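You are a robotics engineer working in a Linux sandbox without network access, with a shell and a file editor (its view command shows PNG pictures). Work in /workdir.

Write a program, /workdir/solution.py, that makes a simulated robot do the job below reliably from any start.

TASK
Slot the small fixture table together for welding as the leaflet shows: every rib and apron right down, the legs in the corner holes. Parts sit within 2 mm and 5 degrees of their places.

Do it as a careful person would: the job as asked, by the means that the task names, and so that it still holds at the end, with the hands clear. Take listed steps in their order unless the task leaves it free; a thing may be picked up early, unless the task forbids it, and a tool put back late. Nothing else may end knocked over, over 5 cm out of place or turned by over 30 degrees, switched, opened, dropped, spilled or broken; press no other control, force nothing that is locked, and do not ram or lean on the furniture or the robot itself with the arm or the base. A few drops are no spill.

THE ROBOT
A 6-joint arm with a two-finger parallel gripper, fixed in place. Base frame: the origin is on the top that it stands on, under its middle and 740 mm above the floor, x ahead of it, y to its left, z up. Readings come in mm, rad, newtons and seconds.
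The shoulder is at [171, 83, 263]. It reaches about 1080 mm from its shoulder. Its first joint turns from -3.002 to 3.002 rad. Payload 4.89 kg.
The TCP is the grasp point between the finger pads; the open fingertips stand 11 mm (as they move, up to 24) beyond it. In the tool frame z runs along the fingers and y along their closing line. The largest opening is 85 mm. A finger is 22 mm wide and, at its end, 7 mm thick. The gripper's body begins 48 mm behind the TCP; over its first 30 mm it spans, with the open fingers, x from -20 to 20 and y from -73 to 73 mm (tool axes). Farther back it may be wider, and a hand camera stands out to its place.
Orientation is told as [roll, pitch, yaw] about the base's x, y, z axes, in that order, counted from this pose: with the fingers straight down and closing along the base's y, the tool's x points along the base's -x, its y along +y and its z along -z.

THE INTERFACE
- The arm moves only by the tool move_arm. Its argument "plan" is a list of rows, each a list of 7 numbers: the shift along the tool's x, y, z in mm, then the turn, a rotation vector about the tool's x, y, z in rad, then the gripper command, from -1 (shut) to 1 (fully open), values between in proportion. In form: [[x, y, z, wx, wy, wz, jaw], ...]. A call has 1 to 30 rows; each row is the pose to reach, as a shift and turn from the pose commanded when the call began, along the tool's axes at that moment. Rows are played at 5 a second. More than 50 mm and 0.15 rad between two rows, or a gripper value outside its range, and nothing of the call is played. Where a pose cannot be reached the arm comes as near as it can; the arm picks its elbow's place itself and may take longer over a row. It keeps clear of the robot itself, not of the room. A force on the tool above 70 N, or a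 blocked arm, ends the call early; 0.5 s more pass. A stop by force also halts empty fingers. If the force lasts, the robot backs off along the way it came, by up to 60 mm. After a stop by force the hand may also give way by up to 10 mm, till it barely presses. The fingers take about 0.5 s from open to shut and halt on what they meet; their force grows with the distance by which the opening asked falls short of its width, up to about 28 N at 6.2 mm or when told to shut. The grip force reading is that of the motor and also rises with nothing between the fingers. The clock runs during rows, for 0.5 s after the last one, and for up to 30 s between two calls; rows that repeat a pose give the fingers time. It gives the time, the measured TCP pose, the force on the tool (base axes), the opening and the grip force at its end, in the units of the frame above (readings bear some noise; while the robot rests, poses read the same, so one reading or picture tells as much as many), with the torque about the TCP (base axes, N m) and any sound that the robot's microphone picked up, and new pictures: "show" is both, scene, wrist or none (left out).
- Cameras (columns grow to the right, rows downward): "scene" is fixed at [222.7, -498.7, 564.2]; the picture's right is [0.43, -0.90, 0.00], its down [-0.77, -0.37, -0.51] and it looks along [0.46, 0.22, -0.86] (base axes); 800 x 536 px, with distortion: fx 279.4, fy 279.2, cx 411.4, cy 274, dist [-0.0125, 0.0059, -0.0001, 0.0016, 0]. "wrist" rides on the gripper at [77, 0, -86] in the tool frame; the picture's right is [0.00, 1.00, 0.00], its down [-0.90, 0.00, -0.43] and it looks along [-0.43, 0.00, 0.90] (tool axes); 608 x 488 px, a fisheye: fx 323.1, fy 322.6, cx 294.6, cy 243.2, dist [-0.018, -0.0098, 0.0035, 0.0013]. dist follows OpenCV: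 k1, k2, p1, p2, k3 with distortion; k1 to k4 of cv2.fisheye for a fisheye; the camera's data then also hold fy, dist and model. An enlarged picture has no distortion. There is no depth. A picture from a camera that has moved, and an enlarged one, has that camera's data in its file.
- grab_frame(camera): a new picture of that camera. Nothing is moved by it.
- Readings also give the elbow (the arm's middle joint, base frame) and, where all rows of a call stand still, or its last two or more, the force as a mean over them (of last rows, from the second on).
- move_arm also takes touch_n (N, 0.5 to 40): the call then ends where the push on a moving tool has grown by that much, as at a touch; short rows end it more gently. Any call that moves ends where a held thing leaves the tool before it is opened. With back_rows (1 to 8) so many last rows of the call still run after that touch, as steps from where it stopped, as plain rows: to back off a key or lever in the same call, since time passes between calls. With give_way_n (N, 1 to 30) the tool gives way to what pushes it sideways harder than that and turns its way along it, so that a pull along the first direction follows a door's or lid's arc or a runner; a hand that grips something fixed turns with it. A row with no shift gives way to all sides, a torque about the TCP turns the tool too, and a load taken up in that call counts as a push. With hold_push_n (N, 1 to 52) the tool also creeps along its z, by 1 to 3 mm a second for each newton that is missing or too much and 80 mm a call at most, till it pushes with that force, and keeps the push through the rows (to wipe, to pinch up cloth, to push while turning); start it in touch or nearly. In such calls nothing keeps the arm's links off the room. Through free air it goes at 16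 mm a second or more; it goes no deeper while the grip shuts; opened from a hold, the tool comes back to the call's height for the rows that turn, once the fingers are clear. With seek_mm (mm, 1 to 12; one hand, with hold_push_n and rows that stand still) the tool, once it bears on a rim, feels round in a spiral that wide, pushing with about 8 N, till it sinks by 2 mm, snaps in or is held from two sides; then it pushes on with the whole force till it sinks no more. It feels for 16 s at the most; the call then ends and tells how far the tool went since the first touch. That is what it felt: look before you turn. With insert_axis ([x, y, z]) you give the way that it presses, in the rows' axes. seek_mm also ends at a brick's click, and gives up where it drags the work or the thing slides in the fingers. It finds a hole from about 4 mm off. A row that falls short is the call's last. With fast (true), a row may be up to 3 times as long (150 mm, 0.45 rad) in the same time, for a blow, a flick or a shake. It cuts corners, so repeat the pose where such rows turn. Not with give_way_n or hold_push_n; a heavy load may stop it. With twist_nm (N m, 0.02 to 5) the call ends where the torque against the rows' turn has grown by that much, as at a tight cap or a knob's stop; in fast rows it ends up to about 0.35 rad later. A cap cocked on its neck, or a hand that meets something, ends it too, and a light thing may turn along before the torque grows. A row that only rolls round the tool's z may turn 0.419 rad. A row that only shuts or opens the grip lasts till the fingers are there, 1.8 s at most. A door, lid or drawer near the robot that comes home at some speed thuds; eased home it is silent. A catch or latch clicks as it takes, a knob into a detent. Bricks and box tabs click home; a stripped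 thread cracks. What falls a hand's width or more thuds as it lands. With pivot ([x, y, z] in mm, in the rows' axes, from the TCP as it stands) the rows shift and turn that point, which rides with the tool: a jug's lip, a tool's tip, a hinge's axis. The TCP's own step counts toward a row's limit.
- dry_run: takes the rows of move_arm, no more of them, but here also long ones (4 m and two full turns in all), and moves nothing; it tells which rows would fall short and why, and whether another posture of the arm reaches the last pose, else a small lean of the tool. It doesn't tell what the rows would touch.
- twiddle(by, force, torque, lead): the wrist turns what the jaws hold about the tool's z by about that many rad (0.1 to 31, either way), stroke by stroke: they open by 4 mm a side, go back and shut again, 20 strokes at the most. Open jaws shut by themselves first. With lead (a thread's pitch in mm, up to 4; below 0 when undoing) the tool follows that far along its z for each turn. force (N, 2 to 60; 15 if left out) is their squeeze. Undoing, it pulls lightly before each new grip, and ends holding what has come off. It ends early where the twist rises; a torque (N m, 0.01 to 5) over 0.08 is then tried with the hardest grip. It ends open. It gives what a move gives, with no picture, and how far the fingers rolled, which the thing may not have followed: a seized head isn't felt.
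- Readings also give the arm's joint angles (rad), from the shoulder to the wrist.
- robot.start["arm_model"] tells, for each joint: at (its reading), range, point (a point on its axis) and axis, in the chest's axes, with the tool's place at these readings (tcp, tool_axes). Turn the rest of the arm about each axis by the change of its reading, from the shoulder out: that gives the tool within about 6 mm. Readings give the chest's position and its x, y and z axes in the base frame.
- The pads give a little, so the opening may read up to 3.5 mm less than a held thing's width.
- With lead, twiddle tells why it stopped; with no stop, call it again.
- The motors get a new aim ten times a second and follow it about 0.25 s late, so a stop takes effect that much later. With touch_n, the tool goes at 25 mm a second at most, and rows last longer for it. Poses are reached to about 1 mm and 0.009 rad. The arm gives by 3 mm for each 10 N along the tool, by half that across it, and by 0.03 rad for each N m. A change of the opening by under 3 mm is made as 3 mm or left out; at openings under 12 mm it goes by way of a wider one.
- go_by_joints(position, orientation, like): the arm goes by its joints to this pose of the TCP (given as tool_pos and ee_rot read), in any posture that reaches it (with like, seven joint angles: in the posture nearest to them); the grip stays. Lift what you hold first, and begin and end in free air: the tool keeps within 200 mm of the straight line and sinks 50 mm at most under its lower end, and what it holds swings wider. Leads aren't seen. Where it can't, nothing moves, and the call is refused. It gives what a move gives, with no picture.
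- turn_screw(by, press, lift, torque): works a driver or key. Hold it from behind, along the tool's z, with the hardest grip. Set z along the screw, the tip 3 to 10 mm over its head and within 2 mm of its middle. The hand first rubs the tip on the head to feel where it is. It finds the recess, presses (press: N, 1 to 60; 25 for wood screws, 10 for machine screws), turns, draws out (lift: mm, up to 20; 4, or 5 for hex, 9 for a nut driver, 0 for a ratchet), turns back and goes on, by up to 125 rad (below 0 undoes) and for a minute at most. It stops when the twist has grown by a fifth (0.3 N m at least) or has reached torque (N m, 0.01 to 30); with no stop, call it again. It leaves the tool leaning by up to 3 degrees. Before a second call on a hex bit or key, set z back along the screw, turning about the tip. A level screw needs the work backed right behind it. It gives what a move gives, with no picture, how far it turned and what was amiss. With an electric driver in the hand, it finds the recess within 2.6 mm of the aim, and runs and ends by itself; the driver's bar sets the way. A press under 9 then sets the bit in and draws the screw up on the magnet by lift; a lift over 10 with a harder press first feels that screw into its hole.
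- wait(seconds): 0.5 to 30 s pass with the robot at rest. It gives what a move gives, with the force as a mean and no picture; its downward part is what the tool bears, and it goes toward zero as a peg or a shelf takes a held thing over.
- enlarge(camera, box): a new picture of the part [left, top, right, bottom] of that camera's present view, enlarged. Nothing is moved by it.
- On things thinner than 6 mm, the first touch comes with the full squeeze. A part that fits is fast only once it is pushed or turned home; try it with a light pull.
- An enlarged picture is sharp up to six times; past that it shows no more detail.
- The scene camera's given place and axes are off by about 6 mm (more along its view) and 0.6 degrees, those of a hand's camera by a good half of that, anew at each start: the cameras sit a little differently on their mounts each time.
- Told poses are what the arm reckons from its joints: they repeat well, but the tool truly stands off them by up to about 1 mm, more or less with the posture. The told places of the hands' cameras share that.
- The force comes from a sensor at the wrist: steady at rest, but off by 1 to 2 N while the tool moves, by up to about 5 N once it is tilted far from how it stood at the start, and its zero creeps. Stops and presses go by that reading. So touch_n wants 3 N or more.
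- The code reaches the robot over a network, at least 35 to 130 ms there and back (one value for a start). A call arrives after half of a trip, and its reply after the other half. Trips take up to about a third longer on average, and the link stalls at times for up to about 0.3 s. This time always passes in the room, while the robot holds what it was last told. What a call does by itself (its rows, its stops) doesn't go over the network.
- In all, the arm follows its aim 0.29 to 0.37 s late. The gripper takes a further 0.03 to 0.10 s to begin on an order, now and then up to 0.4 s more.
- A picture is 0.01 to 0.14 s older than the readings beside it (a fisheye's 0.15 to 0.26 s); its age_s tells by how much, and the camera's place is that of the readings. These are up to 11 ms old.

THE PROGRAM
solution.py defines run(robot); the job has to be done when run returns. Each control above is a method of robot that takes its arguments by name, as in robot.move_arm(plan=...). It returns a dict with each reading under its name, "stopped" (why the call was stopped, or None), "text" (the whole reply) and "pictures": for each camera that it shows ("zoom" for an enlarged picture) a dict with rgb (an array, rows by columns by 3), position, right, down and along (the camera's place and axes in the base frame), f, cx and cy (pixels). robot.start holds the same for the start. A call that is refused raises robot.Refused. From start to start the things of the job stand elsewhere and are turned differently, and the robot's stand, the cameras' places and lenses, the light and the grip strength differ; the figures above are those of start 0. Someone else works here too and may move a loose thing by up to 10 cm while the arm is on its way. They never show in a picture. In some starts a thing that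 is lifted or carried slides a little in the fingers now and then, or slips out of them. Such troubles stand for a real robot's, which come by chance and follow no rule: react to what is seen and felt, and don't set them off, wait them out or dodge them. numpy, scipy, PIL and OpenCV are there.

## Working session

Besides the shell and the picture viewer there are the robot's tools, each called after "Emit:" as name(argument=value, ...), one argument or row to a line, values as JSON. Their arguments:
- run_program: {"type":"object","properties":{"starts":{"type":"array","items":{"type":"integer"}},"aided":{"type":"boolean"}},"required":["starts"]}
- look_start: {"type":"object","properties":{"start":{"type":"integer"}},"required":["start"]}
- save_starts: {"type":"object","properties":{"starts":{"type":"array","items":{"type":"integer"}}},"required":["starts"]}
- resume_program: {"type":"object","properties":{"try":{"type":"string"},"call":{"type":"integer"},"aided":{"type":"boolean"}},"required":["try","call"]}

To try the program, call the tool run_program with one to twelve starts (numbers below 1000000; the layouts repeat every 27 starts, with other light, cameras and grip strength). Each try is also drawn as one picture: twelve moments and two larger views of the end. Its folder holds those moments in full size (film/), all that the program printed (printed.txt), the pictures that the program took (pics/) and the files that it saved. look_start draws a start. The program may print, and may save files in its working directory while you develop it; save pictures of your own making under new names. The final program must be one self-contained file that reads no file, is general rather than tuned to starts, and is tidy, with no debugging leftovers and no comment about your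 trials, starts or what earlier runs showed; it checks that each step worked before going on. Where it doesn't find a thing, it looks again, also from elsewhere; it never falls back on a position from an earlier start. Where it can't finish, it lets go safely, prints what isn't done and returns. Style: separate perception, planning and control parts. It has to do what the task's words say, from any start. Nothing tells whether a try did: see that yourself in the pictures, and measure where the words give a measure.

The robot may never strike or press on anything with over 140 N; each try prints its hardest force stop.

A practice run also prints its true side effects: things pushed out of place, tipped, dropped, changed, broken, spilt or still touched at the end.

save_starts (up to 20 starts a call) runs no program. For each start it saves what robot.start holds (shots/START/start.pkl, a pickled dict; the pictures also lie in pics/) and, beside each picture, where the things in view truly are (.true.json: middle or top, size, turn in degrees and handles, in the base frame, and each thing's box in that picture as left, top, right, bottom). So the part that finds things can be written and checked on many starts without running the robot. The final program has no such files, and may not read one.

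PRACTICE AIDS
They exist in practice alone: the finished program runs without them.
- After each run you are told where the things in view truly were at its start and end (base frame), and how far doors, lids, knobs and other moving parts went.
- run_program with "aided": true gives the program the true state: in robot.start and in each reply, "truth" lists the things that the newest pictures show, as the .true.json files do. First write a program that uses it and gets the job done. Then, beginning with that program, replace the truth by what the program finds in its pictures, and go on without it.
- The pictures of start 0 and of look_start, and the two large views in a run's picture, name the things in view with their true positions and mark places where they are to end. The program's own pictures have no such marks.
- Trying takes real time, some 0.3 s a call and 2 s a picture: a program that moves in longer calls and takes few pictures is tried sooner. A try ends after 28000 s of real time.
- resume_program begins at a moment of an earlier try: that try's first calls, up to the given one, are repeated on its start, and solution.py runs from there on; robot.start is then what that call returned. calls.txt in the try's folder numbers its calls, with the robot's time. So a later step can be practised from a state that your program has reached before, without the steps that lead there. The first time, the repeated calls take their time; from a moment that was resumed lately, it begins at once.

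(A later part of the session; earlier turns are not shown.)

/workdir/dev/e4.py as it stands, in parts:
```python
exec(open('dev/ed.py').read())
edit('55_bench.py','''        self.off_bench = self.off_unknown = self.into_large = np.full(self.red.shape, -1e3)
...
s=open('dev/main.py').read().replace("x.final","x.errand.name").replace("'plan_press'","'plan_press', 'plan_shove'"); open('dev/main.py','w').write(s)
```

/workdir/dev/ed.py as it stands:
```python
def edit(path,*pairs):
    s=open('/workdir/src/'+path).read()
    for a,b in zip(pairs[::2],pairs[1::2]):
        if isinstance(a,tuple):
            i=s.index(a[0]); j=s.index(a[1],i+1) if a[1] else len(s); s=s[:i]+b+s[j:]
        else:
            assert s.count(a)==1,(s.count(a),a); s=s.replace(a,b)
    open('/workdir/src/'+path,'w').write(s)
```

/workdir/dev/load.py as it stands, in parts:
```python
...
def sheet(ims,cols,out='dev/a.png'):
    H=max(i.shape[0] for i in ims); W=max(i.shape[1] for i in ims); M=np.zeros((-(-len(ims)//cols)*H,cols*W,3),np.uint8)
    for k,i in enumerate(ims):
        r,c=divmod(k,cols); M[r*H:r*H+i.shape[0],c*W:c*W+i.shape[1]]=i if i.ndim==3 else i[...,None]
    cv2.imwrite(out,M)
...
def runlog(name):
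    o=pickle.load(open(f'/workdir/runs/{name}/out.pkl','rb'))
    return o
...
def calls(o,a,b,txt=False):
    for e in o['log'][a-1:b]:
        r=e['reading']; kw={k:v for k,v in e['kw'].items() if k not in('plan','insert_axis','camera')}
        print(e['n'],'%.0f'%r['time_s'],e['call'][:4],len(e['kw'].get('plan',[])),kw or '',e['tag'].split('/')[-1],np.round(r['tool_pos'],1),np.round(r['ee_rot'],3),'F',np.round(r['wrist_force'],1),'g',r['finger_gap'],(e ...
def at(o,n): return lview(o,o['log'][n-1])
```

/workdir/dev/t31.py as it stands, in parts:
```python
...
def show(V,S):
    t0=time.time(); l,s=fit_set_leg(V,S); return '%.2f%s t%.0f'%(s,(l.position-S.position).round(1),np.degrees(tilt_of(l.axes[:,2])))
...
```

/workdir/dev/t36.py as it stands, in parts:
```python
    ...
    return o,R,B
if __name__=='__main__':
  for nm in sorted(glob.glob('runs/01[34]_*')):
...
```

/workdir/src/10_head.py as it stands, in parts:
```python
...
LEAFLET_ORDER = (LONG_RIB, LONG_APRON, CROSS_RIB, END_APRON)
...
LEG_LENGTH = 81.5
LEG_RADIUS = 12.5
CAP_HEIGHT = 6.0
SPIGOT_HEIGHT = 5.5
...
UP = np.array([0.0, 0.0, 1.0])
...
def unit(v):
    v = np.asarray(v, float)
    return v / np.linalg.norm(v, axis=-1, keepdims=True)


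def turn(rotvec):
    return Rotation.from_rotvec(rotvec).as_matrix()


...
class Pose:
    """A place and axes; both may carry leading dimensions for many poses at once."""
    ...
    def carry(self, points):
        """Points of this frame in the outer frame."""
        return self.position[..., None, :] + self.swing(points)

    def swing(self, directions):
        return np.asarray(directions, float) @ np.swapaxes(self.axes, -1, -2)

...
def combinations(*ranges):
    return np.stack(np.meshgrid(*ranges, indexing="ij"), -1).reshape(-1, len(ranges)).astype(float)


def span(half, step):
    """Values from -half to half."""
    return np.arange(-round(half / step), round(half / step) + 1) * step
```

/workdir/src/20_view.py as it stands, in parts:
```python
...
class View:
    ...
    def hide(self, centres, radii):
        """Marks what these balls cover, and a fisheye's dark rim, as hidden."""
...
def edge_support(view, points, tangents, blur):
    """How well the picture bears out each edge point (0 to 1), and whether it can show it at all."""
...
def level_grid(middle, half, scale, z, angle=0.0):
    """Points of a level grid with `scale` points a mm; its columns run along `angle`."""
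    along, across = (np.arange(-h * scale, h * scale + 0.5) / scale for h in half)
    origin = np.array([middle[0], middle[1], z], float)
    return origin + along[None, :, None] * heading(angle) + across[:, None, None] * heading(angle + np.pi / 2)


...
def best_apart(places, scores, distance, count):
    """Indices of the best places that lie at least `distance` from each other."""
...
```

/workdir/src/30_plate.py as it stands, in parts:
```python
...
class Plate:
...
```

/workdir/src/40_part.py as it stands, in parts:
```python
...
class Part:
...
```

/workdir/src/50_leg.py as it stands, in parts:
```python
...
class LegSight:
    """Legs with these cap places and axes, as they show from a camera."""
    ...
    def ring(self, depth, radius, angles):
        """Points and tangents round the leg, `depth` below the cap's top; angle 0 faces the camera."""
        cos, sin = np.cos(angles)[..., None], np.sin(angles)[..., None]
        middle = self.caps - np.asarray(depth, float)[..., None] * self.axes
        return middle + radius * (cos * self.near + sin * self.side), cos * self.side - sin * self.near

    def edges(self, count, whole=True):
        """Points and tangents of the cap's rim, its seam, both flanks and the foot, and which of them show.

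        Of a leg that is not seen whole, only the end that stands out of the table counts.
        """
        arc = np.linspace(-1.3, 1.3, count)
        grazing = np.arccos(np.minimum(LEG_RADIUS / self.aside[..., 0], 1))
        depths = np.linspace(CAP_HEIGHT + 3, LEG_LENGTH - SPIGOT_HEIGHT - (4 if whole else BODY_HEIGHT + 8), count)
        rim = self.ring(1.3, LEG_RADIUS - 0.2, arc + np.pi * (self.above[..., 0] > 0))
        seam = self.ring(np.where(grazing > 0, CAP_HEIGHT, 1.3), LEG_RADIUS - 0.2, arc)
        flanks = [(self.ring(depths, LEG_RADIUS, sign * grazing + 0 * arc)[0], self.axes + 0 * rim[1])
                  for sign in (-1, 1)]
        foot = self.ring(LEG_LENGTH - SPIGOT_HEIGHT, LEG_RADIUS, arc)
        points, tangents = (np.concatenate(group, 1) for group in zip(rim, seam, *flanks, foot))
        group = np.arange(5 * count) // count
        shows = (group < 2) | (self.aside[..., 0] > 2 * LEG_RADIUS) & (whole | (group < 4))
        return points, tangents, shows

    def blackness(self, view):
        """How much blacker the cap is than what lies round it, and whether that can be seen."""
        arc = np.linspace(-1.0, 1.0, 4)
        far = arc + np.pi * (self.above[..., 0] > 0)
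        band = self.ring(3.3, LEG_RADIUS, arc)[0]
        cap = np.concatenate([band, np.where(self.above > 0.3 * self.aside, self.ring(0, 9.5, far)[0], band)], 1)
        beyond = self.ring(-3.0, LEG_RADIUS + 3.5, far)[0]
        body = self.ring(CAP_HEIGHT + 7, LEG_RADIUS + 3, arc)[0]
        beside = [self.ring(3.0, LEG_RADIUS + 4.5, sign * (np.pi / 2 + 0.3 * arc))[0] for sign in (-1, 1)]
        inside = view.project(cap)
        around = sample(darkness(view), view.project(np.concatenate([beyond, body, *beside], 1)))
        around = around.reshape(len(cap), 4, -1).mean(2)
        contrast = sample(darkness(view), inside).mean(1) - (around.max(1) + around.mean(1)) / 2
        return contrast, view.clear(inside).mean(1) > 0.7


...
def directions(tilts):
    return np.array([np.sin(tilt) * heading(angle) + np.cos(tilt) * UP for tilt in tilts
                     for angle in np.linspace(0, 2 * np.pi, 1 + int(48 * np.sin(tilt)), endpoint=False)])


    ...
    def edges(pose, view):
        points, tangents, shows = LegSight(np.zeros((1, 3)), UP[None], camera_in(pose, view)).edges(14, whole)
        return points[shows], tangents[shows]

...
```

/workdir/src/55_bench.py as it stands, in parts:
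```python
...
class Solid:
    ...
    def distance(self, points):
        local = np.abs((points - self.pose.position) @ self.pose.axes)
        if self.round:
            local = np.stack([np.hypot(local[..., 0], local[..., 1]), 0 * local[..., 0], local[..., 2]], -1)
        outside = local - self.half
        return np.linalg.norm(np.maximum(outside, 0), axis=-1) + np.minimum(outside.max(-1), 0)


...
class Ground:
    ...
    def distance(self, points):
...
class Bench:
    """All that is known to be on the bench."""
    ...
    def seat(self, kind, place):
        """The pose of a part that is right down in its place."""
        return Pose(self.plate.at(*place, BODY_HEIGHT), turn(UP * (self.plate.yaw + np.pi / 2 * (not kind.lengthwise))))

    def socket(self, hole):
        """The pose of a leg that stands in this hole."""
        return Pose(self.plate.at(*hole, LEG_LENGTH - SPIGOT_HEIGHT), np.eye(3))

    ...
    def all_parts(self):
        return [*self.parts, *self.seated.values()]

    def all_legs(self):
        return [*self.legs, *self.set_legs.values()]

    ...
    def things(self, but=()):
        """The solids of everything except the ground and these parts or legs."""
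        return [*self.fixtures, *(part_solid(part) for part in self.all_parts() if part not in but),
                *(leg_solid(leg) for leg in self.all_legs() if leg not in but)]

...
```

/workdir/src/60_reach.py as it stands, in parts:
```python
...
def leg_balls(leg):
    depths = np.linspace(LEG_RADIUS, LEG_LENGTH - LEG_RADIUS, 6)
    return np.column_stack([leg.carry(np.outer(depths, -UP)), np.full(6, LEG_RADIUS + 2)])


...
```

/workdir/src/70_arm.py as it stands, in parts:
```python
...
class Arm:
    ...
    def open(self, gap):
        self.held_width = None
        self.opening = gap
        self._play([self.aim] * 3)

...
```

View /workdir/dev/a.png

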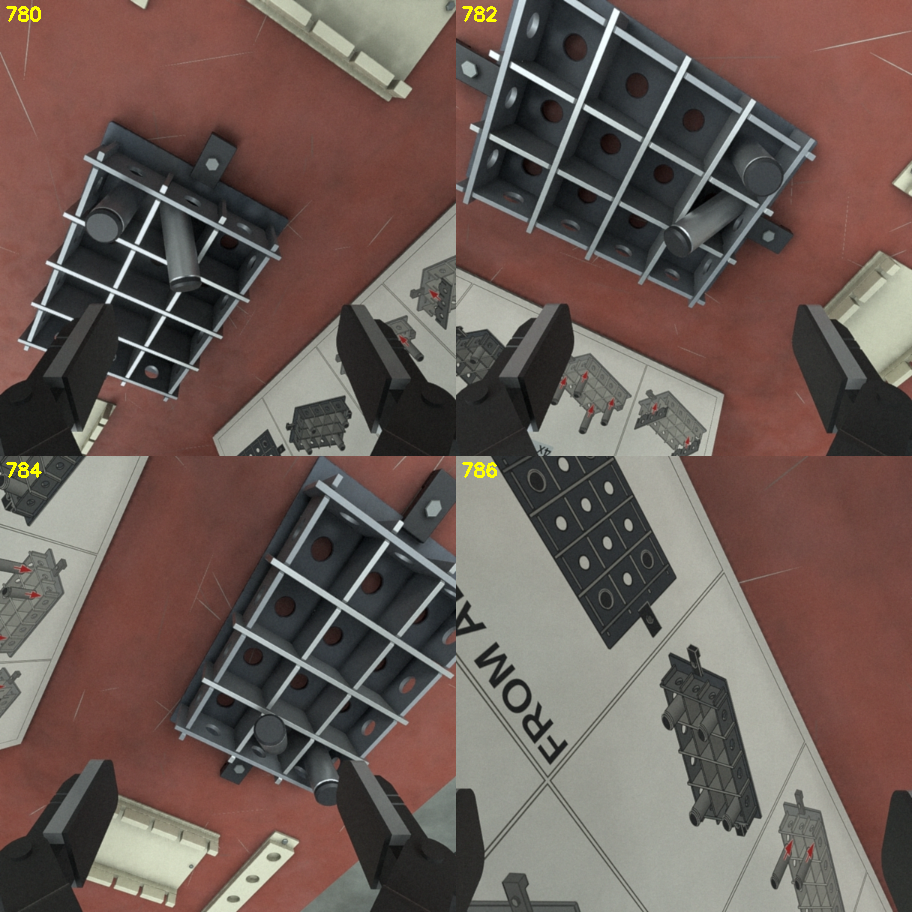

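```bash
cd /workdir; cat src/20_view.py src/45_stray.py; sed -n 1,75p src/10_head.py
```

```text
# ======================================================================================
# Perception: pictures
# ======================================================================================

EDGE_CONTRAST = 20.0  # grey levels of an edge that counts by half


class View:
    """A picture with its camera. `mount` is the shift and turn from the told to the true camera."""

    def __init__(self, picture, mount=None):
        self.rgb = np.asarray(picture["rgb"], np.float32)
        self.hidden = np.zeros(self.rgb.shape[:2], bool)
        self.cache = {}
        self.size = self.rgb.shape[1::-1]
        self.focal = np.array([picture["f"], picture.get("fy", picture["f"])], float)
        self.centre = np.array([picture["cx"], picture["cy"]], float)
        self.fisheye = picture.get("model") == "fisheye"
        self.dist = np.array(picture.get("dist", np.zeros(5)), float)
        self.told_position = np.array(picture["position"], float)
        left, _, right = np.linalg.svd(np.column_stack([picture[k] for k in ("right", "down", "along")]))
        self.told_axes = left @ right
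        self.set_mount(np.zeros(6) if mount is None else mount)

    def set_mount(self, mount):
        self.position = self.told_position + self.told_axes @ mount[:3]
        self.axes = self.told_axes @ turn(mount[3:])

    def project(self, points):
        local = (np.asarray(points, float) - self.position) @ self.axes
        if self.fisheye:
            off = np.maximum(np.hypot(local[..., 0], local[..., 1]), 1e-9)
            angle = np.arctan2(off, local[..., 2])
            flat = local[..., :2] * (self._bent(np.minimum(angle, 1.6)) / off)[..., None]
        else:
            flat = local[..., :2] / np.maximum(local[..., 2:], 1e-3)
        return flat * self.focal + self.centre

    def _bent(self, angle):
        return angle * np.polyval([*self.dist[3::-1], 1.0], angle ** 2)

    def rays(self, pixels):
        flat = (np.asarray(pixels, float) - self.centre) / self.focal
        if self.fisheye:
            off = np.maximum(np.linalg.norm(flat, axis=-1, keepdims=True), 1e-9)
            table = np.linspace(0, 1.6, 400)
            angle = np.interp(off, self._bent(table), table)
            local = np.concatenate([flat / off * np.sin(angle), np.cos(angle)], -1)
        else:
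            local = unit(np.concatenate([flat, np.ones_like(flat[..., :1])], -1))
        return local @ self.axes.T

    def on_level(self, pixels, z):
        """Where the rays through these pixels meet the level z."""
        rays = self.rays(pixels)
        return self.position + rays * ((z - self.position[2]) / np.minimum(rays[..., 2:], -1e-3))

    def hide(self, centres, radii):
        """Marks what these balls cover, and a fisheye's dark rim, as hidden."""
        mask = np.zeros(self.hidden.shape, np.uint8)
        sight = centres - self.position
        rims = self.project(centres + unit(np.cross(sight, self.axes[:, 0])) * radii[:, None])
        for pixel, rim, ahead in zip(self.project(centres), rims, unit(sight) @ self.axes[:, 2]):
            if ahead > 0.4:
                cv2.circle(mask, tuple(int(c) for c in pixel), int(np.linalg.norm(rim - pixel)) + 1, 1, -1)
        if self.fisheye:
            rows, columns = np.indices(mask.shape)
            mask[np.hypot(columns - self.centre[0], rows - self.centre[1]) > 1.03 * self.focal[0]] = 1
        self.hidden |= mask > 0

    def clear(self, pixels, margin=2.0):
        """Whether these pixels lie within the picture and beside the hand."""
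        kept = np.clip(pixels, margin, np.array(self.size) - 1 - margin)
        column, row = np.moveaxis((kept + 0.5).astype(int), -1, 0)
        return (kept == pixels).all(-1) & ~self.hidden[row, column]

    def gradient_products(self, blur):
        """Products of the blurred picture's slopes, scaled to the squared height of a step."""
        if blur not in self.cache:
            soft = cv2.GaussianBlur(self.rgb, (0, 0), blur)
            dx, dy = (cv2.Sobel(soft, cv2.CV_32F, *order) * (np.hypot(blur, 0.9) * 2.5 / 8)
                      for order in ((1, 0), (0, 1)))
            self.cache[blur] = np.dstack([(a * b).mean(-1) for a, b in ((dx, dx), (dx, dy), (dy, dy))]
                                             ).astype(np.float32)
        return self.cache[blur]


def sample(image, pixels):
    """Bilinear values of an image at these pixels."""
    count = pixels.size // 2
    rows = np.zeros((count // 2048 + 1, min(count + 1, 2048), 2), np.float32)
    rows.reshape(-1, 2)[:count] = np.clip(pixels, -1e4, 1e4).reshape(-1, 2)
    values = cv2.remap(image, rows, None, cv2.INTER_LINEAR, borderMode=cv2.BORDER_REPLICATE)
    return values.reshape(-1, *image.shape[2:])[:count].reshape(pixels.shape[:-1] + image.shape[2:])


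def image_normals(view, points, tangents):
    """The pixels of points on edges, and the unit normals of these edges in the picture."""
    pixels = view.project(points)
    along = unit(view.project(points + 0.05 * tangents) - pixels + 1e-9)
    return pixels, along[..., ::-1] * [-1, 1]


def find_edges(view, image, points, tangents, reach):
    """Seeks a step in `image` within `reach` pixels across each edge point.

    Returns the pixels found, the normals there and the height of each step (0 where there is
    none). In a one-channel image the side to the tangent's left has to be the brighter one.
    """
    pixels, normals = image_normals(view, points, tangents)
    steps = np.arange(-reach - 1.5, reach + 1.51, 0.25)
    line = pixels[:, None] + steps[None, :, None] * normals[:, None]
    sideways = normals[:, None, ::-1] * [1, -1]
    profile = sum(sample(image, line + s * sideways) for s in (-1, 0, 1)) / 3
    slope = -ndimage.gaussian_filter1d(profile, 3.0, axis=1, order=1, mode="nearest") * 10
    if slope.ndim == 3:
        slope = np.sqrt((slope ** 2).mean(2))
    is_peak = (slope[:, 6:-6] >= slope[:, 5:-7]) & (slope[:, 6:-6] >= slope[:, 7:-5])
    nearness = 1 / (1 + (steps[6:-6] / reach) ** 2)
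    best = 6 + np.argmax(slope[:, 6:-6] * is_peak * nearness, axis=1)
    before, peak, after = (slope[np.arange(len(best)), best + k] for k in (-1, 0, 1))
    found = (peak >= before) & (peak >= after) & view.clear(pixels, reach + 3)
    offset = steps[best] + 0.125 * (after - before) / np.maximum(2 * peak - before - after, 1e-6) * found
    return pixels + offset[:, None] * normals, normals, np.maximum(peak, 0) * found


def edge_support(view, points, tangents, blur):
    """How well the picture bears out each edge point (0 to 1), and whether it can show it at all."""
    pixels, normals = image_normals(view, points, tangents)
    xx, xy, yy = np.moveaxis(sample(view.gradient_products(blur), pixels), -1, 0)
    nx, ny = normals[..., 0], normals[..., 1]
    across = xx * nx * nx + 2 * xy * nx * ny + yy * ny * ny
    excess = np.sqrt(np.maximum(across - 4 * (xx + yy - across), 0))
    seen = view.clear(pixels)
    return excess / (excess + EDGE_CONTRAST) * seen, seen


def level_grid(middle, half, scale, z, angle=0.0):
    """Points of a level grid with `scale` points a mm; its columns run along `angle`."""
    along, across = (np.arange(-h * scale, h * scale + 0.5) / scale for h in half)
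    origin = np.array([middle[0], middle[1], z], float)
    return origin + along[None, :, None] * heading(angle) + across[:, None, None] * heading(angle + np.pi / 2)


def redness(rgb):
    """High on the bench top, near zero on grey things."""
    return (rgb[..., 0] - (rgb[..., 1] + rgb[..., 2]) / 2) / (rgb.sum(-1) + 30)


def best_apart(places, scores, distance, count):
    """Indices of the best places that lie at least `distance` from each other."""
    chosen, scores = [], np.array(scores, float)
    while len(chosen) < count and scores.size and scores.max() > 0:
        chosen.append(int(np.argmax(scores)))
        scores[np.linalg.norm(places - places[chosen[-1]], axis=-1) < distance] = 0
    return chosen


def edge_misfit(view, points, edges):
    """Distance in pixels from projected points to the edges that were found for them."""
    pixels, normals, weight = edges
    return ((view.project(points) - pixels) * normals).sum(1) * weight


# ======================================================================================
# Perception: a rib or apron that lies about in any pose
# ======================================================================================

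def straight_edges(views, least, count):
    """End points of straight edges above the bench that several pictures show."""
    heights = combinations(np.arange(0, 91, 2.5), np.arange(0, 91, 2.5))
    shares = np.linspace(0, 1, 9)[:, None]
    edges, scores = [], []
    for view in views:
        lines = cv2.createLineSegmentDetector().detect(np.ascontiguousarray(view.rgb[..., 2]).astype(np.uint8))[0]
        lines = np.zeros((0, 2, 2)) if lines is None else lines.reshape(-1, 2, 2)
        lengths = np.linalg.norm(np.diff(view.on_level(lines, 20), axis=1)[:, 0], axis=-1)
        for i in np.argsort(-lengths)[:min(80, np.sum(lengths > least))]:
            ends = view.on_level(lines[i], heights[np.abs(np.diff(heights)[:, 0]) < 0.8 * lengths[i], :, None])
            along = unit(ends[:, 1:] - ends[:, :1])
            found = [edge_support(other, ends[:, :1] + shares * (ends[:, 1:] - ends[:, :1]), along, 1.2)[0].mean(1)
                     for other in views if other is not view]
            support = np.mean(np.sqrt(found), 0)
            edges.append(ends[np.argmax(support)])
            scores.append(support.max() * min(lengths[i], 70) ** 0.3)
    edges = np.reshape(edges, (-1, 2, 3))
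    return edges[best_apart(edges.mean(1), scores, 3, count)]


def outline_support(views, kind, poses, blur):
    """Mean edge support for the outline of a part at each of these poses, however they lie."""
    points, normals, _ = part_outline(kind, 12.0)
    tangents = poses.swing(np.cross([0, 1.0, 0], normals))
    total, count = 0, 0
    for view in views:
        facing_camera = (unit(view.position - poses.position) * poses.axes[..., 1]).sum(-1)
        face = np.sign(facing_camera)[:, None, None] * [0, THICKNESS / 2, 0]
        support, seen = edge_support(view, poses.carry(points + face), tangents, blur)
        weight = np.minimum(np.abs(facing_camera) / 0.3, 1)
        total, count = total + weight * support.sum(1), count + weight * seen.sum(1)
    depth = np.maximum(-poses.carry(part_corners(kind))[..., 2].min(-1), 0)
    return total / np.maximum(count, 1.3 * len(points)) - 0.01 * depth


def part_corners(kind):
    return combinations((-kind.length / 2, kind.length / 2), [0], (0, -BODY_HEIGHT))


def poses_along(views, kind, edge):
    """Part poses that have this edge for one of their long edges."""
    x, rolls = unit(edge[1] - edge[0]), np.radians(np.arange(0, 360, 3))
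    level = unit(np.cross(UP, x))
    across = np.outer(np.cos(rolls), np.cross(level, x)) + np.outer(np.sin(rolls), level)
    other = np.linspace(*edge, 9) + BODY_HEIGHT * across[:, None]
    support = np.mean([edge_support(view, other, x, 1.5)[0].mean(1) for view in views], 0) * (other[:, 4, 2] > -3)
    shifts = combinations(span(kind.length / 2, 2.0), (-THICKNESS / 2, THICKNESS / 2), [0], [0], [0], [0])
    poses = []
    for way in across[[0, *best_apart(across, support, 0.15, 2)]]:
        for top, z in ((edge.mean(0), -way), (edge.mean(0) + BODY_HEIGHT * way, way)):
            poses.append(Pose(top, axes_of(x, z)).nudged(shifts))
    return Pose(np.concatenate([p.position for p in poses]), np.concatenate([p.axes for p in poses]))


def climb_part(views, kind, pose):
    scale = np.array([1, 1, 1, 1 / 30, 1 / 90, 1 / 90])
    for size, moves in zip(np.geomspace(2.0, 0.3, 8), np.random.default_rng(0).normal(size=(8, 150, 6))):
        moves[0] = 0
        poses = pose.nudged(moves * size * scale)
        support = outline_support(views, kind, poses, 1.2 if size < 0.8 else 2.5)
        pose = poses[np.argmax(support)]
    return pose, support.max()


def find_stray_part(views, kind, solids):
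    """The best-fitting pose of a part that is none of these solids, and how well it fits."""
    def inside(points, depth):
        return np.min([solid.distance(points) for solid in solids], 0) < -depth

    edges = straight_edges(views, 22, 150)
    edges = edges[~inside(np.linspace(edges[:, 0], edges[:, 1], 5), -1.5).all(0)][:50]
    starts = []
    for edge in edges:
        poses = poses_along(views, kind, edge)
        support = outline_support(views, kind, poses, 2.0)
        starts.append((support.max(), poses[np.argmax(support)]))
    climbed = [climb_part(views, kind, pose) for _, pose in sorted(starts, key=lambda start: -start[0])[:14]]
    middle_line = combinations(np.linspace(-0.45, 0.45, 10) * kind.length, [0], (-8, -32))
    climbed = [(pose, support) for pose, support in climbed if inside(pose.carry(middle_line), -1).mean() < 0.4]
    fits = [fit_part(views, kind, pose, (2, 2, 2, 0.06, 0.02, 0.02))
            for pose, _ in sorted(climbed, key=lambda found: -found[1])[:4]]
    return max(fits, key=lambda fit: fit[1], default=(None, 0.0))
"""Slots the small fixture table together: long ribs, long aprons, cross ribs, end aprons, legs.

Lengths are in mm, angles in rad, forces in N; places are in the robot's base frame.
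"""
import collections
import contextlib
import enum
import functools
import itertools
from dataclasses import dataclass

import cv2
import numpy as np
from scipy import ndimage
from scipy.optimize import least_squares
from scipy.spatial.transform import Rotation

# ======================================================================================
# The kit and the hand
# ======================================================================================

# Top plate, in its own frame: u along it, v across it.
PLATE_SIZE = (243.5, 173.4)
PLATE_TOP = 6.0
HOLE_RADIUS = 8.5
HOLES = [(u, v) for u in (-75, -25, 25, 75) for v in (-50, 0, 50)]
CORNER_HOLES = [(u, v) for u in (-75, 75) for v in (-50, 50)]
SLOT_SIZE = (20.55, 4.55)
SLOTS_ALONG = [(s * a, t * a) for a in (25, 75) for s in (-1, 1) for t in (-1, 1)]
SLOTS_ACROSS = [(u, 0) for u in (-50, 0, 50)] + [(u, v) for u in (-100, 100) for v in (-50, 50)]
CLAMP_SIZE = (44.0, 24.0, 20.0)
CLAMP_PLACES = ((-137, 0), (137, 0))

# Ribs and aprons, in their own frame: x along them, z up, the origin in the top edge's middle.
THICKNESS = 4.0
BODY_HEIGHT = 40.0
TAB_HEIGHT = 5.5
NOTCH_DEPTH = 20.0
NOTCH_MOUTH = 7.55
TOP_FACE = 3.65  # what the rounded edges leave of the thickness
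RACK_PITCH = 36.0
RACKED_TOP = 49.5
RACK_BASE = 3.0
COMB_SIZE = (10.0, 22.0)
COMB_INSET = 50.0  # from a racked part's end


@dataclass(frozen=True)
class Kind:
    name: str
    length: float
    lengthwise: bool  # runs along the plate and has its notches at the top
    notches: tuple
    tabs: tuple
    holes: tuple
    places: tuple  # (u, v) of its middle on the plate


LONG_RIB = Kind("long rib", 220, True, (-100, -50, 0, 50, 100), (-25, 25), (), ((0, -25), (0, 25)))
LONG_APRON = Kind("long apron", 220, True, (-100, -50, 0, 50, 100), (-75, 75), (-75, -25, 25, 75),
                  ((0, -75), (0, 75)))
CROSS_RIB = Kind("cross rib", 170, False, (-75, -25, 25, 75), (0,), (), ((0, 0), (-50, 0), (50, 0)))
END_APRON = Kind("end apron", 170, False, (-75, -25, 25, 75), (-50, 50), (-50, 0, 50), ((-100, 0), (100, 0)))
LEAFLET_ORDER = (LONG_RIB, LONG_APRON, CROSS_RIB, END_APRON)
RACKS = ((LONG_RIB, LONG_APRON), (CROSS_RIB, END_APRON))

# Legs, in their own frame: the origin in the middle of the black cap's top, z up through it.
LEG_COUNT = 4
LEG_LENGTH = 81.5
LEG_RADIUS = 12.5
CAP_HEIGHT = 6.0
SPIGOT_HEIGHT = 5.5

# The leaflet leans back on its stand.
LEAFLET_SIZE = (420.0, 297.0)
```

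```bash
cd /workdir; sed -n 75,203p src/10_head.py; grep -n "def fit_edges" -A32 src/40_part.py; python - <<'E'
exec(open('dev/load.py').read())
o=runlog('017_start31'); print([t for t in o['log'][783]['truth'] if 'leg' in t['name']][0])
E
```

```text
LEAFLET_SIZE = (420.0, 297.0)
LEAFLET_LEAN = 0.468

# The hand, in the tool frame.
FULL_GAP = 85.0
PAD_WIDTH = 22.0
CAMERA_PLACE = np.array([77.0, 0.0, -86.0])
CAMERA_SIGHT = np.array([-0.43, 0.0, 0.903])
CAMERA_BALLS = np.array([[82.0, 0, -102, 28], [55, 0, -115, 28], [-46, 0, -88, 24]])
ARM_RADIUS = 42.0

UP = np.array([0.0, 0.0, 1.0])
HAND_DOWN = np.diag([-1.0, 1.0, -1.0])


def unit(v):
    v = np.asarray(v, float)
    return v / np.linalg.norm(v, axis=-1, keepdims=True)


def turn(rotvec):
    return Rotation.from_rotvec(rotvec).as_matrix()


def rotvec(matrix):
    return Rotation.from_matrix(matrix).as_rotvec()


def heading(angle):
    return np.array([np.cos(angle), np.sin(angle), 0.0])


def wrap(angle, period=2 * np.pi):
    return (angle + period / 2) % period - period / 2


def tilt_of(direction):
    """The angle between a direction and the vertical."""
    return np.arccos(np.clip(direction[..., 2], -1, 1))


def hand_axes(yaw, lean=0.0):
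    """Tool axes of a hand that points down; a positive lean raises the camera's side."""
    return turn(UP * yaw) @ turn([0.0, lean, 0.0]) @ HAND_DOWN


def axes_of(x, z):
    return np.stack([x, np.cross(z, x), z], -1)


def axes_about(z):
    """Axes with this z; their x is level."""
    return axes_of(unit(np.cross(UP, z) + [1e-9, 0, 0]), z)


def fingertip(gap):
    """How far the fingertips stand beyond the TCP at this opening."""
    return np.sqrt(57.15 ** 2 - (gap / 2 - 4.9) ** 2) - 32.5


def hand_balls(gap):
    """The gripper as balls: rows of x, y, z and radius in the tool frame."""
    face, tip = gap / 2, fingertip(gap)
    knuckle = np.array([56 + gap / 14, -64 - 23 * (gap / FULL_GAP) ** 1.5])
    heel, joint = np.array([face + 25.7, tip - 51.4]), np.array([face + 7.8, tip - 44.8])
    finger = [(x, face + y, tip, 0) for x in (-11, 11) for y in (0, 7)]
    finger += [(x, face + 3.6, tip - z, 3.6) for x in (-7.5, 0, 7.5) for z in (3.6, 10, 17, 24, 31)]
    for start, end, width, radius, count in (((face + 7, tip - 24), joint, 7, 6.5, 3), (joint, heel, 7, 7, 3),
                                             (heel, knuckle, 7, 7, 6), (joint, (13, -77), 12.5, 7, 6)):
        finger += [(x, y, z, radius) for y, z in np.linspace(start, end, count) for x in (-width, 0, width)]
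    palm = [(x, y, -61, 13) for x in (-8, 8) for y in (-26, -9, 9, 26)]
    body = [(0, 0, z, 42) for z in (-108, -135, -165, -200)]
    return np.concatenate([finger, np.multiply(finger, [1, -1, 1, 1]), palm, body])


@functools.lru_cache
def body_balls(gap):
    """The gripper with its camera."""
    return np.concatenate([hand_balls(gap), CAMERA_BALLS])


@dataclass(eq=False)
class Pose:
    """A place and axes; both may carry leading dimensions for many poses at once."""
    position: np.ndarray
    axes: np.ndarray

    def __matmul__(self, other):
        return Pose(self.position + (self.axes @ other.position[..., None])[..., 0], self.axes @ other.axes)

    def __getitem__(self, index):
        return Pose(self.position[index], self.axes[index])

    def __iter__(self):
        return map(Pose, self.position, self.axes)

    def inverse(self):
        return Pose(-self.position @ self.axes, self.axes.T)

    def carry(self, points):
        """Points of this frame in the outer frame."""
        return self.position[..., None, :] + self.swing(points)

    def swing(self, directions):
        return np.asarray(directions, float) @ np.swapaxes(self.axes, -1, -2)

    def shifted(self, shift):
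        return Pose(self.position + shift, self.axes)

    def backed(self, distance):
        """Drawn back along its own z."""
        position = self.position - np.asarray(distance, float)[..., None] * self.axes[..., 2]
        return Pose(position, np.broadcast_to(self.axes, position.shape + (3,)))

    def nudged(self, change):
        """Shifted along and turned about its own axes by rows of (x, y, z, wx, wy, wz)."""
        change = np.asarray(change, float)
        return self @ Pose(change[..., :3], turn(change[..., 3:]))


def combinations(*ranges):
    return np.stack(np.meshgrid(*ranges, indexing="ij"), -1).reshape(-1, len(ranges)).astype(float)


def span(half, step):
    """Values from -half to half."""
    return np.arange(-round(half / step), round(half / step) + 1) * step


93:def fit_edges(views, edges_of, pose, doubt, reaches):
94-    """Fits a pose to the pictures; `doubt` is its standard deviation beforehand, in its own axes.
95-
96-    `edges_of(pose, view)` gives the model's points and tangents. Returns the pose and the share
97-    of visible edge points that were found within a pixel.
98-    """
99-    doubt = np.asarray(doubt, float)
100-    change = np.zeros(6)
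101-    for reach in reaches:
102-        now, matches = pose.nudged(change * doubt), []
103-        for view in views:
104-            points, tangents = edges_of(now, view)
105-            pixels, normals, height = find_edges(view, view.rgb, now.carry(points), now.swing(tangents), reach)
106-            seen = view.clear(view.project(now.carry(points)), reach + 3)
107-            matches.append((view, points, (pixels, normals, np.clip(height / EDGE_CONTRAST - 0.3, 0, 1)), seen))
108-
109-        def misfit(x):
110-            moved = pose.nudged(x * doubt)
111-            return np.concatenate([edge_misfit(view, moved.carry(points), found) for view, points, found, _ in matches])
112-
113-        def softened(x, scale=max(0.5, reach / 4)):
114-            error = misfit(x) / scale
115-            return np.concatenate([np.sign(error) * np.sqrt(np.log1p(error ** 2)), x])
116-
117-        change = least_squares(softened, change, diff_step=1e-3, max_nfev=20).x
118-    weight = np.concatenate([found[2] for _, _, found, _ in matches])
119-    visible = sum(seen.sum() for *_, seen in matches)
120-    return pose.nudged(change * doubt), np.sum(np.abs(misfit(change)) < weight) / max(visible, 10)
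121-
122-
123-def fit_part(views, kind, pose, doubt, reaches=(4, 2, 2)):
124-    return fit_edges(views, lambda now, view: part_edges(kind, camera_in(now, view), 3.0), pose, doubt, reaches)
125-
{'name': 'table leg', 'centre': [411.0, -949.0, 41.0], 'size': [25.0, 25.0, 82.0], 'yaw': 96.0, 'tilt': 0, 'foot_top_z': [0.0, 82.0]}
```

```bash
cd /workdir; cat > dev/e5.py <<'E'
exec(open('dev/ed.py').read())
edit('50_leg.py',
('    def edges(self, count, whole=True):','    def blackness('),
'''    def edges(self, count, floor):
        """Points and tangents of the cap's rim, its seam, both flanks and the foot, and which of them show.

        What is lower than the level `floor` counts as hidden.
        """
        arc = np.linspace(-1.3, 1.3, count)
        grazing = np.arccos(np.minimum(LEG_RADIUS / self.aside[..., 0], 1))
        depths = np.linspace(CAP_HEIGHT + 3, LEG_LENGTH - SPIGOT_HEIGHT - 4, count)
        rim = self.ring(1.3, LEG_RADIUS - 0.2, arc + np.pi * (self.above[..., 0] > 0))
        seam = self.ring(np.where(grazing > 0, CAP_HEIGHT, 1.3), LEG_RADIUS - 0.2, arc)
        flanks = [(self.ring(depths, LEG_RADIUS, sign * grazing + 0 * arc)[0], self.axes + 0 * rim[1])
                  for sign in (-1, 1)]
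        foot = self.ring(LEG_LENGTH - SPIGOT_HEIGHT, LEG_RADIUS, arc)
        points, tangents = (np.concatenate(group, 1) for group in zip(rim, seam, *flanks, foot))
        shows = (np.arange(5 * count) < 2 * count) | (self.aside[..., 0] > 2 * LEG_RADIUS)
        return points, tangents, shows

''')
E
cat > dev/t39.py <<'E'
exec(open('dev/load.py').read())
def full_bench(o):
    b=Bench(Plate(*o['plate']))
    for k in LEAFLET_ORDER:
        for p in k.places: b.seated[p]=Part(k,b.seat(k,p))
    return b
def resting_legs(plate, solids):
    half=np.array([160.,135.])
    places=level_grid(plate.centre,half,0.5,0,plate.yaw)
    levels=np.arange(LEG_RADIUS,100,1.5)
    rest=LEG_RADIUS+1.5*np.any([s.distance(places[...,None,:]+levels[:,None]*UP)<LEG_RADIUS-1.5 for s in solids],0).sum(-1)
    axes=directions(np.linspace(0,np.pi/2,14))
    middles=combinations(span(110,4),span(85,4))
    reaches=np.linspace(-1,1,7)*(LEG_LENGTH/2-LEG_RADIUS)
    caps,ax=[],[]
    for axis in axes:
        cells=np.rint((middles[:,None]+reaches[:,None]*axis[:2]+half)/2).astype(int)
        z=(rest[cells[...,1],cells[...,0]]-reaches*axis[2]).max(1)
        keep=z<60
        m=np.column_stack([middles,z])[keep]
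        for sign in (1,-1) if axis[2]>0.01 else (1,):
            caps.append(m+sign*LEG_LENGTH/2*axis); ax.append(np.tile(sign*axis,(len(m),1)))
    fr=Pose(plate.centre*[1,1,0],turn(UP*plate.yaw))
    return fr.carry(np.concatenate(caps)),fr.swing(np.concatenate(ax))
def edge_score(views,caps,axes,blur,floor=40):
    found=visible=0
    for view in views:
        points,tangents,shows=LegSight(caps,axes,view.position).edges(6)
        shows=shows&(points[...,2]>floor)
        support,seen=edge_support(view,points,tangents,blur)
        found=found+(support*shows).reshape(len(caps),5,-1).sum(2); visible=visible+(seen*shows).reshape(len(caps),5,-1).sum(2)
    return np.exp((visible*np.log(0.1+found/np.maximum(visible,1))).sum(1)/np.maximum(visible.sum(1),1))*np.minimum(visible.sum(1)/(12*len(views)),1)
if __name__=='__main__':
    o=runlog('017_start31'); b=full_bench(o); b.set_legs[(-75,-50)]=b.socket((-75,-50))
    views=[at(o,n) for n in (780,782,784)]
    t=time.time(); caps,axes=resting_legs(b.plate,b.things()); print(len(caps),time.time()-t)
    for blur in (1.5,2.5):
        t=time.time(); s=np.concatenate([edge_score(views,caps[i:i+5000],axes[i:i+5000],blur) for i in range(0,len(caps),5000)]); print(time.time()-t)
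        mid=caps-axes*LEG_LENGTH/2
        for i in best_apart(caps,s,10,10): print(mid[i].round(),axes[i].round(2),s[i].round(3))
    print([(t['centre'],t['tilt']) for t in o['log'][783]['truth'] if 'leg' in t['name']])
E
python dev/t39.py
```

```text
462008 1.673943042755127
8.401835441589355
[ 394. -411.   58.] [-0.13 -0.98 -0.12] 0.514
[ 338. -411.   53.] [ 0.13 -0.88 -0.46] 0.468
[ 370. -411.   58.] [ 0.07 -1.    0.  ] 0.46
[ 326. -567.   40.] [ 0.55 -0.37 -0.75] 0.448
[ 366. -411.   56.] [ 0.13 -0.88 -0.46] 0.44
[ 322. -567.   45.] [ 0.48 -0.57 -0.66] 0.435
[ 322. -411.   53.] [-0.13 -0.88 -0.46] 0.424
[ 326. -567.   40.] [-0.55  0.37  0.75] 0.422
[ 286. -515.   42.] [-0.41 -0.21 -0.89] 0.421
[ 286. -479.   42.] [-0.41 -0.21 -0.89] 0.418
8.46895170211792
[ 394. -411.   58.] [-0.13 -0.98 -0.12] 0.548
[ 338. -411.   53.] [ 0.13 -0.88 -0.46] 0.501
[ 346. -435.   56.] [-0.99 -0.   -0.12] 0.485
[ 362. -411.   58.] [ 0.38 -0.85 -0.35] 0.479
[ 366. -411.   58.] [ 0.   -0.99 -0.12] 0.479
[ 394. -411.   56.] [-0.13 -0.88 -0.46] 0.477
[ 290. -467.   43.] [-0.31 -0.18 -0.94] 0.468
[ 390. -459.   54.] [ 0.   -0.82 -0.57] 0.462
[ 366. -435.   58.] [ 0.97  0.03 -0.24] 0.454
[ 366. -411.   58.] [ 0.32 -0.95  0.  ] 0.453
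[([411.0, -949.0, 41.0], 0), ([380.0, -575.0, 41.0], 0), ([565.0, -566.0, -727.0], 90), ([326.0, -570.0, 40.0], 44)]
```

```bash
cd /workdir; cat > dev/t40.py <<'E'
__name__='x'; exec(open('dev/t39.py').read())
o=runlog('017_start31'); b=full_bench(o); b.set_legs[(-75,-50)]=b.socket((-75,-50))
views=[at(o,n) for n in (780,782,784)]
tops=np.concatenate([p.pose.carry(combinations(span(p.kind.length/2,2),[0],[0])) for p in b.all_parts()])
for v in views:
    v.hide(tops,np.full(len(tops),3.2))
    for l in b.all_legs():
        bl=leg_balls(l)[:3]; v.hide(bl[:,:3],bl[:,3]+2)
caps,axes=resting_legs(b.plate,b.things())
for blur in (1.5,2.5):
    t=time.time(); s=np.concatenate([edge_score(views,caps[i:i+5000],axes[i:i+5000],blur) for i in range(0,len(caps),5000)]); print(time.time()-t)
    mid=caps-axes*LEG_LENGTH/2
    top=best_apart(caps,s,10,12)
    for i in top:
        cap,axis=caps[i],axes[i]
        for size, move in zip(np.geomspace(3.0, 0.4, 8), np.random.default_rng(0).normal(size=(8, 80, 2, 3))):
            move[0]=0; cs=cap+size*move[:,0]; a=unit(axis+2*size/LEG_LENGTH*move[:,1]); sc=edge_score(views,cs,a,1.0 if size<1.5 else 2.0); cap,axis=cs[sc.argmax()],a[sc.argmax()]
        print(mid[i].round(),axes[i].round(2),s[i].round(3),'->',(cap-axis*LEG_LENGTH/2).round(),axis.round(2),sc.max().round(3))
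ims=[]
for v in views:
    im=bgr(v); im[v.hidden]//=3; ims.append(cv2.resize(im,None,fx=.75,fy=.75))
sheet(ims,3)
E
python dev/t40.py
```

```text
8.330657958984375
[ 322. -567.   45.] [ 0.48 -0.57 -0.66] 0.396 -> [ 325. -572.   50.] [ 0.46 -0.48 -0.74] 0.473
[ 322. -567.   44.] [-0.47  0.47  0.75] 0.355 -> [ 325. -569.   42.] [-0.49  0.5   0.71] 0.61
[ 326. -571.   38.] [ 0.47 -0.47 -0.75] 0.338 -> [ 325. -570.   42.] [ 0.46 -0.55 -0.7 ] 0.447
[ 338. -571.   43.] [-0.    0.35  0.94] 0.328 -> [ 339. -571.   43.] [0.   0.35 0.94] 0.337
[ 314. -559.   60.] [-0.34  0.32  0.89] 0.327 -> [ 315. -558.   58.] [-0.4   0.32  0.86] 0.354
[ 314. -439.   58.] [ 0.25  0.7  -0.66] 0.322 -> [ 313. -438.   57.] [ 0.24  0.72 -0.65] 0.313
[ 318. -395.   58.] [-0.    0.82 -0.57] 0.32 -> [ 317. -396.   59.] [ 0.01  0.81 -0.58] 0.351
[ 314. -559.   56.] [ 0.47 -0.47 -0.75] 0.32 -> [ 316. -560.   54.] [ 0.45 -0.48 -0.75] 0.474
[ 326. -567.   42.] [-0.41  0.21  0.89] 0.319 -> [ 324. -567.   42.] [-0.4   0.26  0.88] 0.401
[ 318. -563.   52.] [-0.36  0.44  0.82] 0.316 -> [ 321. -565.   47.] [-0.47  0.49  0.74] 0.43
[ 314. -439.   58.] [-0.25 -0.7   0.66] 0.314 -> [ 313. -438.   57.] [-0.25 -0.71  0.66] 0.288
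[ 334. -571.   43.] [ 0.   -0.35 -0.94] 0.311 -> [ 337. -569.   49.] [ 0.07 -0.32 -0.95] 0.339
8.144678831100464
[ 370. -483.   52.] [ 0.64  0.62 -0.46] 0.411 -> [ 370. -481.   53.] [ 0.62  0.59 -0.51] 0.282
[ 314. -563.   60.] [ 0.41 -0.21 -0.89] 0.396 -> [ 313. -557.   59.] [ 0.37 -0.32 -0.87] 0.36
[ 326. -571.   40.] [-0.44  0.35  0.82] 0.375 -> [ 325. -569.   42.] [-0.47  0.5   0.73] 0.621
[ 294. -515.   52.] [-0.82 -0.   -0.57] 0.371 -> [ 293. -515.   51.] [-0.84 -0.02 -0.55] 0.276
[ 338. -571.   43.] [-0.    0.35  0.94] 0.37 -> [ 339. -571.   43.] [0.   0.35 0.94] 0.337
[ 314. -439.   58.] [ 0.25  0.7  -0.66] 0.364 -> [ 313. -438.   57.] [ 0.24  0.72 -0.65] 0.313
[ 386. -463.   58.] [-0.06 -1.    0.  ] 0.362 -> [ 387. -460.   57.] [-0.03 -1.   -0.04] 0.295
[ 290. -507.   56.] [-0.13 -0.74 -0.66] 0.349 -> [ 290. -508.   57.] [-0.06 -0.78 -0.63] 0.302
[ 338. -571.   42.] [ 0.   -0.46 -0.89] 0.346 -> [ 339. -572.   46.] [ 0.   -0.44 -0.9 ] 0.352
[ 286. -431.   42.] [ 0.19 -0.43  0.89] 0.344 -> [ 286. -435.   41.] [ 0.22 -0.31  0.92] 0.285
[ 314. -563.   60.] [-0.41  0.21  0.89] 0.344 -> [ 311. -554.   58.] [-0.32  0.22  0.92] 0.377
[ 314. -439.   58.] [-0.25 -0.7   0.66] 0.342 -> [ 313. -438.   57.] [-0.25 -0.71  0.66] 0.288
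```

```bash
cd /workdir; python - <<'E' | cut -c1-330
exec(open('dev/load.py').read())
o=runlog('017_start31'); calls(o,503,510,1); print(o['log'][506]['text'][-420:])
print(o['log'][506]['kw']['plan'][-1])
E
grep -l -a "leant\|did not get" runs/01[3-7]*/printed.txt runs/01[3-7]*/trace.txt; python - <<'E'
import pickle,glob
for f in sorted(glob.glob('/workdir/runs/017*/out.pkl')):
    o=pickle.load(open(f,'rb'))
    print(f[-22:-8],[(e['n'],e['tag'].split('/')[-1]) for e in o['log'] if any(w in e['text'] for w in ('leant','out of reach','blocked'))][:12])
E
```

```text
503 1240 move 17  look_from [ 293.1 -347.8  213.3] [ 0.    -0.049 -1.567] F [ 0.5 -0.4  0. ] g 85.3  [-1.3  -0.06  0.    2.28  2.26  1.58  0.27] t
504 1240 enla 0 {'box': [185, 130, 405, 350]} look_from [ 293.1 -347.8  213.3] [ 0.    -0.049 -1.567] F [ 0.5 -0.4  0. ] g 85.3  [-1.3  -0.06  0.    2.28  2.26  1.58  0.27] 2
505 1245 move 21  look_from [ 325.9 -381.   213. ] [-0.005 -0.056 -3.138] F [0.6 0.  0.5] g 85.3  [-1.23  0.09  0.    2.11  2.17  1.62  1.91] t
506 1245 enla 0 {'box': [185, 130, 405, 350]} look_from [ 325.9 -381.   213. ] [-0.005 -0.056 -3.138] F [0.6 0.  0.5] g 85.3  [-1.23  0.09  0.    2.11  2.17  1.62  1.91] 2
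507 1253 move 30  look_from [197.9 -21.4 218.4] [-0.12   0.867 -0.939] F [ 0.6 -1.4 -1.8] g 85.3  [-0.96 -0.26  0.    2.44  1.31  1.71 -0.01] t
508 1256 move 14 {'touch_n': 15} let_go [222.4 -45.8 246.7] [-0.12   0.867 -0.939] F [ 0.8 -1.  -2.8] g 85.3  [-0.94 -0.2   0.    2.31  1.24  1.69 -0.  ] t
509 1263 move 30  look_from [ 459.1 -809.2  292.4] [ 0.     0.304 -3.119] F [1.4 0.6 0.2] g 85.3  [-1.34  1.09  0.    0.34  1.49  1.27  1.78] t
510 1264 move 1  look_from [ 459.  -809.2  292.3] [ 0.     0.305 -3.119] F [1.  0.8 0.1] g 85.3  [-1.34  1.09  0.    0.34  1.49  1.27  1.78] t
, -0.03]
finger_gap: 85.3
finger_force: 0.1
joint angles: [-0.962, -0.257, 0.0, 2.436, 1.314, 1.709, -0.014]
elbow: [4.0, 92.0, 674.1]
out of reach, approached as far as the arm can: row 28 (row 28: the arm would meet the robot's body; short by 4.0 mm and 0.035 rad)
joints allow a turn about the tool's z of: [0.873, 0.0]
chest position: [0.1, 0.0, 263.1]
chest axes: [[1.0, 0.0, 0.0], [0.0, 1.0, 0.0], [0.0, 0.0, 1.0]]
[-132.88878975925525, -375.7821931556595, 2.93413332243162, 0.9913523274914503, 0.45546481545541295, -2.190431354272251, 1.0]
runs/014_start29/printed.txt
runs/014_start31/printed.txt
runs/014_start35/printed.txt
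runs/014_start37/printed.txt
runs/014_start39/printed.txt
runs/014_start40/printed.txt
runs/016_start31/printed.txt
runs/017_start31/printed.txt
runs/017_start34/printed.txt
runs/014_start29/trace.txt
runs/014_start31/trace.txt
runs/014_start35/trace.txt
runs/014_start37/trace.txt
runs/014_start39/trace.txt
runs/014_start40/trace.txt
runs/016_start31/trace.txt
runs/017_start31/trace.txt
runs/017_start34/trace.txt
ns/017_start31 [(507, 'look_from')]
ns/017_start34 [(1137, 'let_go'), (1138, 'look_from'), (1139, 'let_go'), (1140, 'look_from'), (1141, 'let_go'), (1142, 'look_from'), (1143, 'let_go'), (1144, 'finish')]
ns/017_start37 []
ns/017_start38 []
ns/017_start40 []
ns/017_start41 []
ns/017_start44 []
ns/017_start46 []
```

```bash
cd /workdir; python - <<'E'
import pickle,glob,numpy as np
rows=[]
for f in sorted(glob.glob('/workdir/runs/01[37]*/out.pkl')):
    o=pickle.load(open(f,'rb')); am=o['arm_model']; sh=np.array(am['point'][0])[:2]
    r=[(round(float(np.linalg.norm(np.array(e['tool_pos'][:2])-sh))),e['tag'].split('/')[0]) for e in o['log'] if e['call']=='move_arm' and e['tag'].endswith('look_from')]
    r2=[round(float(np.linalg.norm(np.array(e['tool_pos'][:2])-sh))) for e in o['log'] if e['call']=='move_arm' and e['tag'].endswith('take_part')]
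    print(f[-19:-8],sh.round(),sorted(r)[:4],min(r2))
E
```

```text
013_start28 [60.  0.] [(293, 'get_bearings'), (322, 'get_bearings'), (358, 'advance_part'), (358, 'advance_part')] 276
013_start30 [60.  0.] [(298, 'get_bearings'), (370, 'get_bearings'), (430, 'advance_part'), (430, 'advance_part')] 303
013_start32 [60.  0.] [(305, 'get_bearings'), (346, 'get_bearings'), (395, 'advance_part'), (395, 'advance_part')] 286
013_start33 [60.  0.] [(300, 'get_bearings'), (368, 'get_bearings'), (431, 'advance_part'), (431, 'advance_part')] 306
013_start36 [60.  0.] [(299, 'get_bearings'), (369, 'get_bearings'), (430, 'advance_part'), (430, 'advance_part')] 304
013_start42 [60.  0.] [(306, 'get_bearings'), (361, 'get_bearings'), (446, 'advance_part'), (446, 'advance_part')] 291
013_start43 [60.  0.] [(293, 'get_bearings'), (325, 'get_bearings'), (359, 'advance_part'), (360, 'advance_part')] 277
013_start45 [60.  0.] [(298, 'search_part'), (300, 'get_bearings'), (302, 'search_part'), (366, 'get_bearings')] 305
017_start31 [60.  0.] [(140, 'search_legs'), (250, 'search_legs'), (293, 'search_legs'), (298, 'get_bearings')] 304
017_start34 [60.  0.] [(210, 'search_part'), (212, 'search_part'), (213, 'search_part'), (239, 'search_part')] 553
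017_start37 [60.  0.] [(300, 'get_bearings'), (320, 'search_part'), (332, 'search_part'), (342, 'search_part')] 304
017_start38 [60.  0.] [(294, 'get_bearings'), (308, 'search_part'), (325, 'get_bearings'), (336, 'search_part')] 276
017_start40 [60.  0.] [(298, 'search_part'), (301, 'get_bearings'), (304, 'search_part'), (307, 'search_part')] 305
017_start41 [60.  0.] [(298, 'get_bearings'), (366, 'get_bearings'), (377, 'search_part'), (407, 'search_part')] 304
017_start44 [60.  0.] [(293, 'get_bearings'), (322, 'get_bearings'), (357, 'advance_part'), (357, 'advance_part')] 276
017_start46 [60.  0.] [(306, 'search_part'), (308, 'get_bearings'), (351, 'search_part'), (358, 'get_bearings')] 292
```

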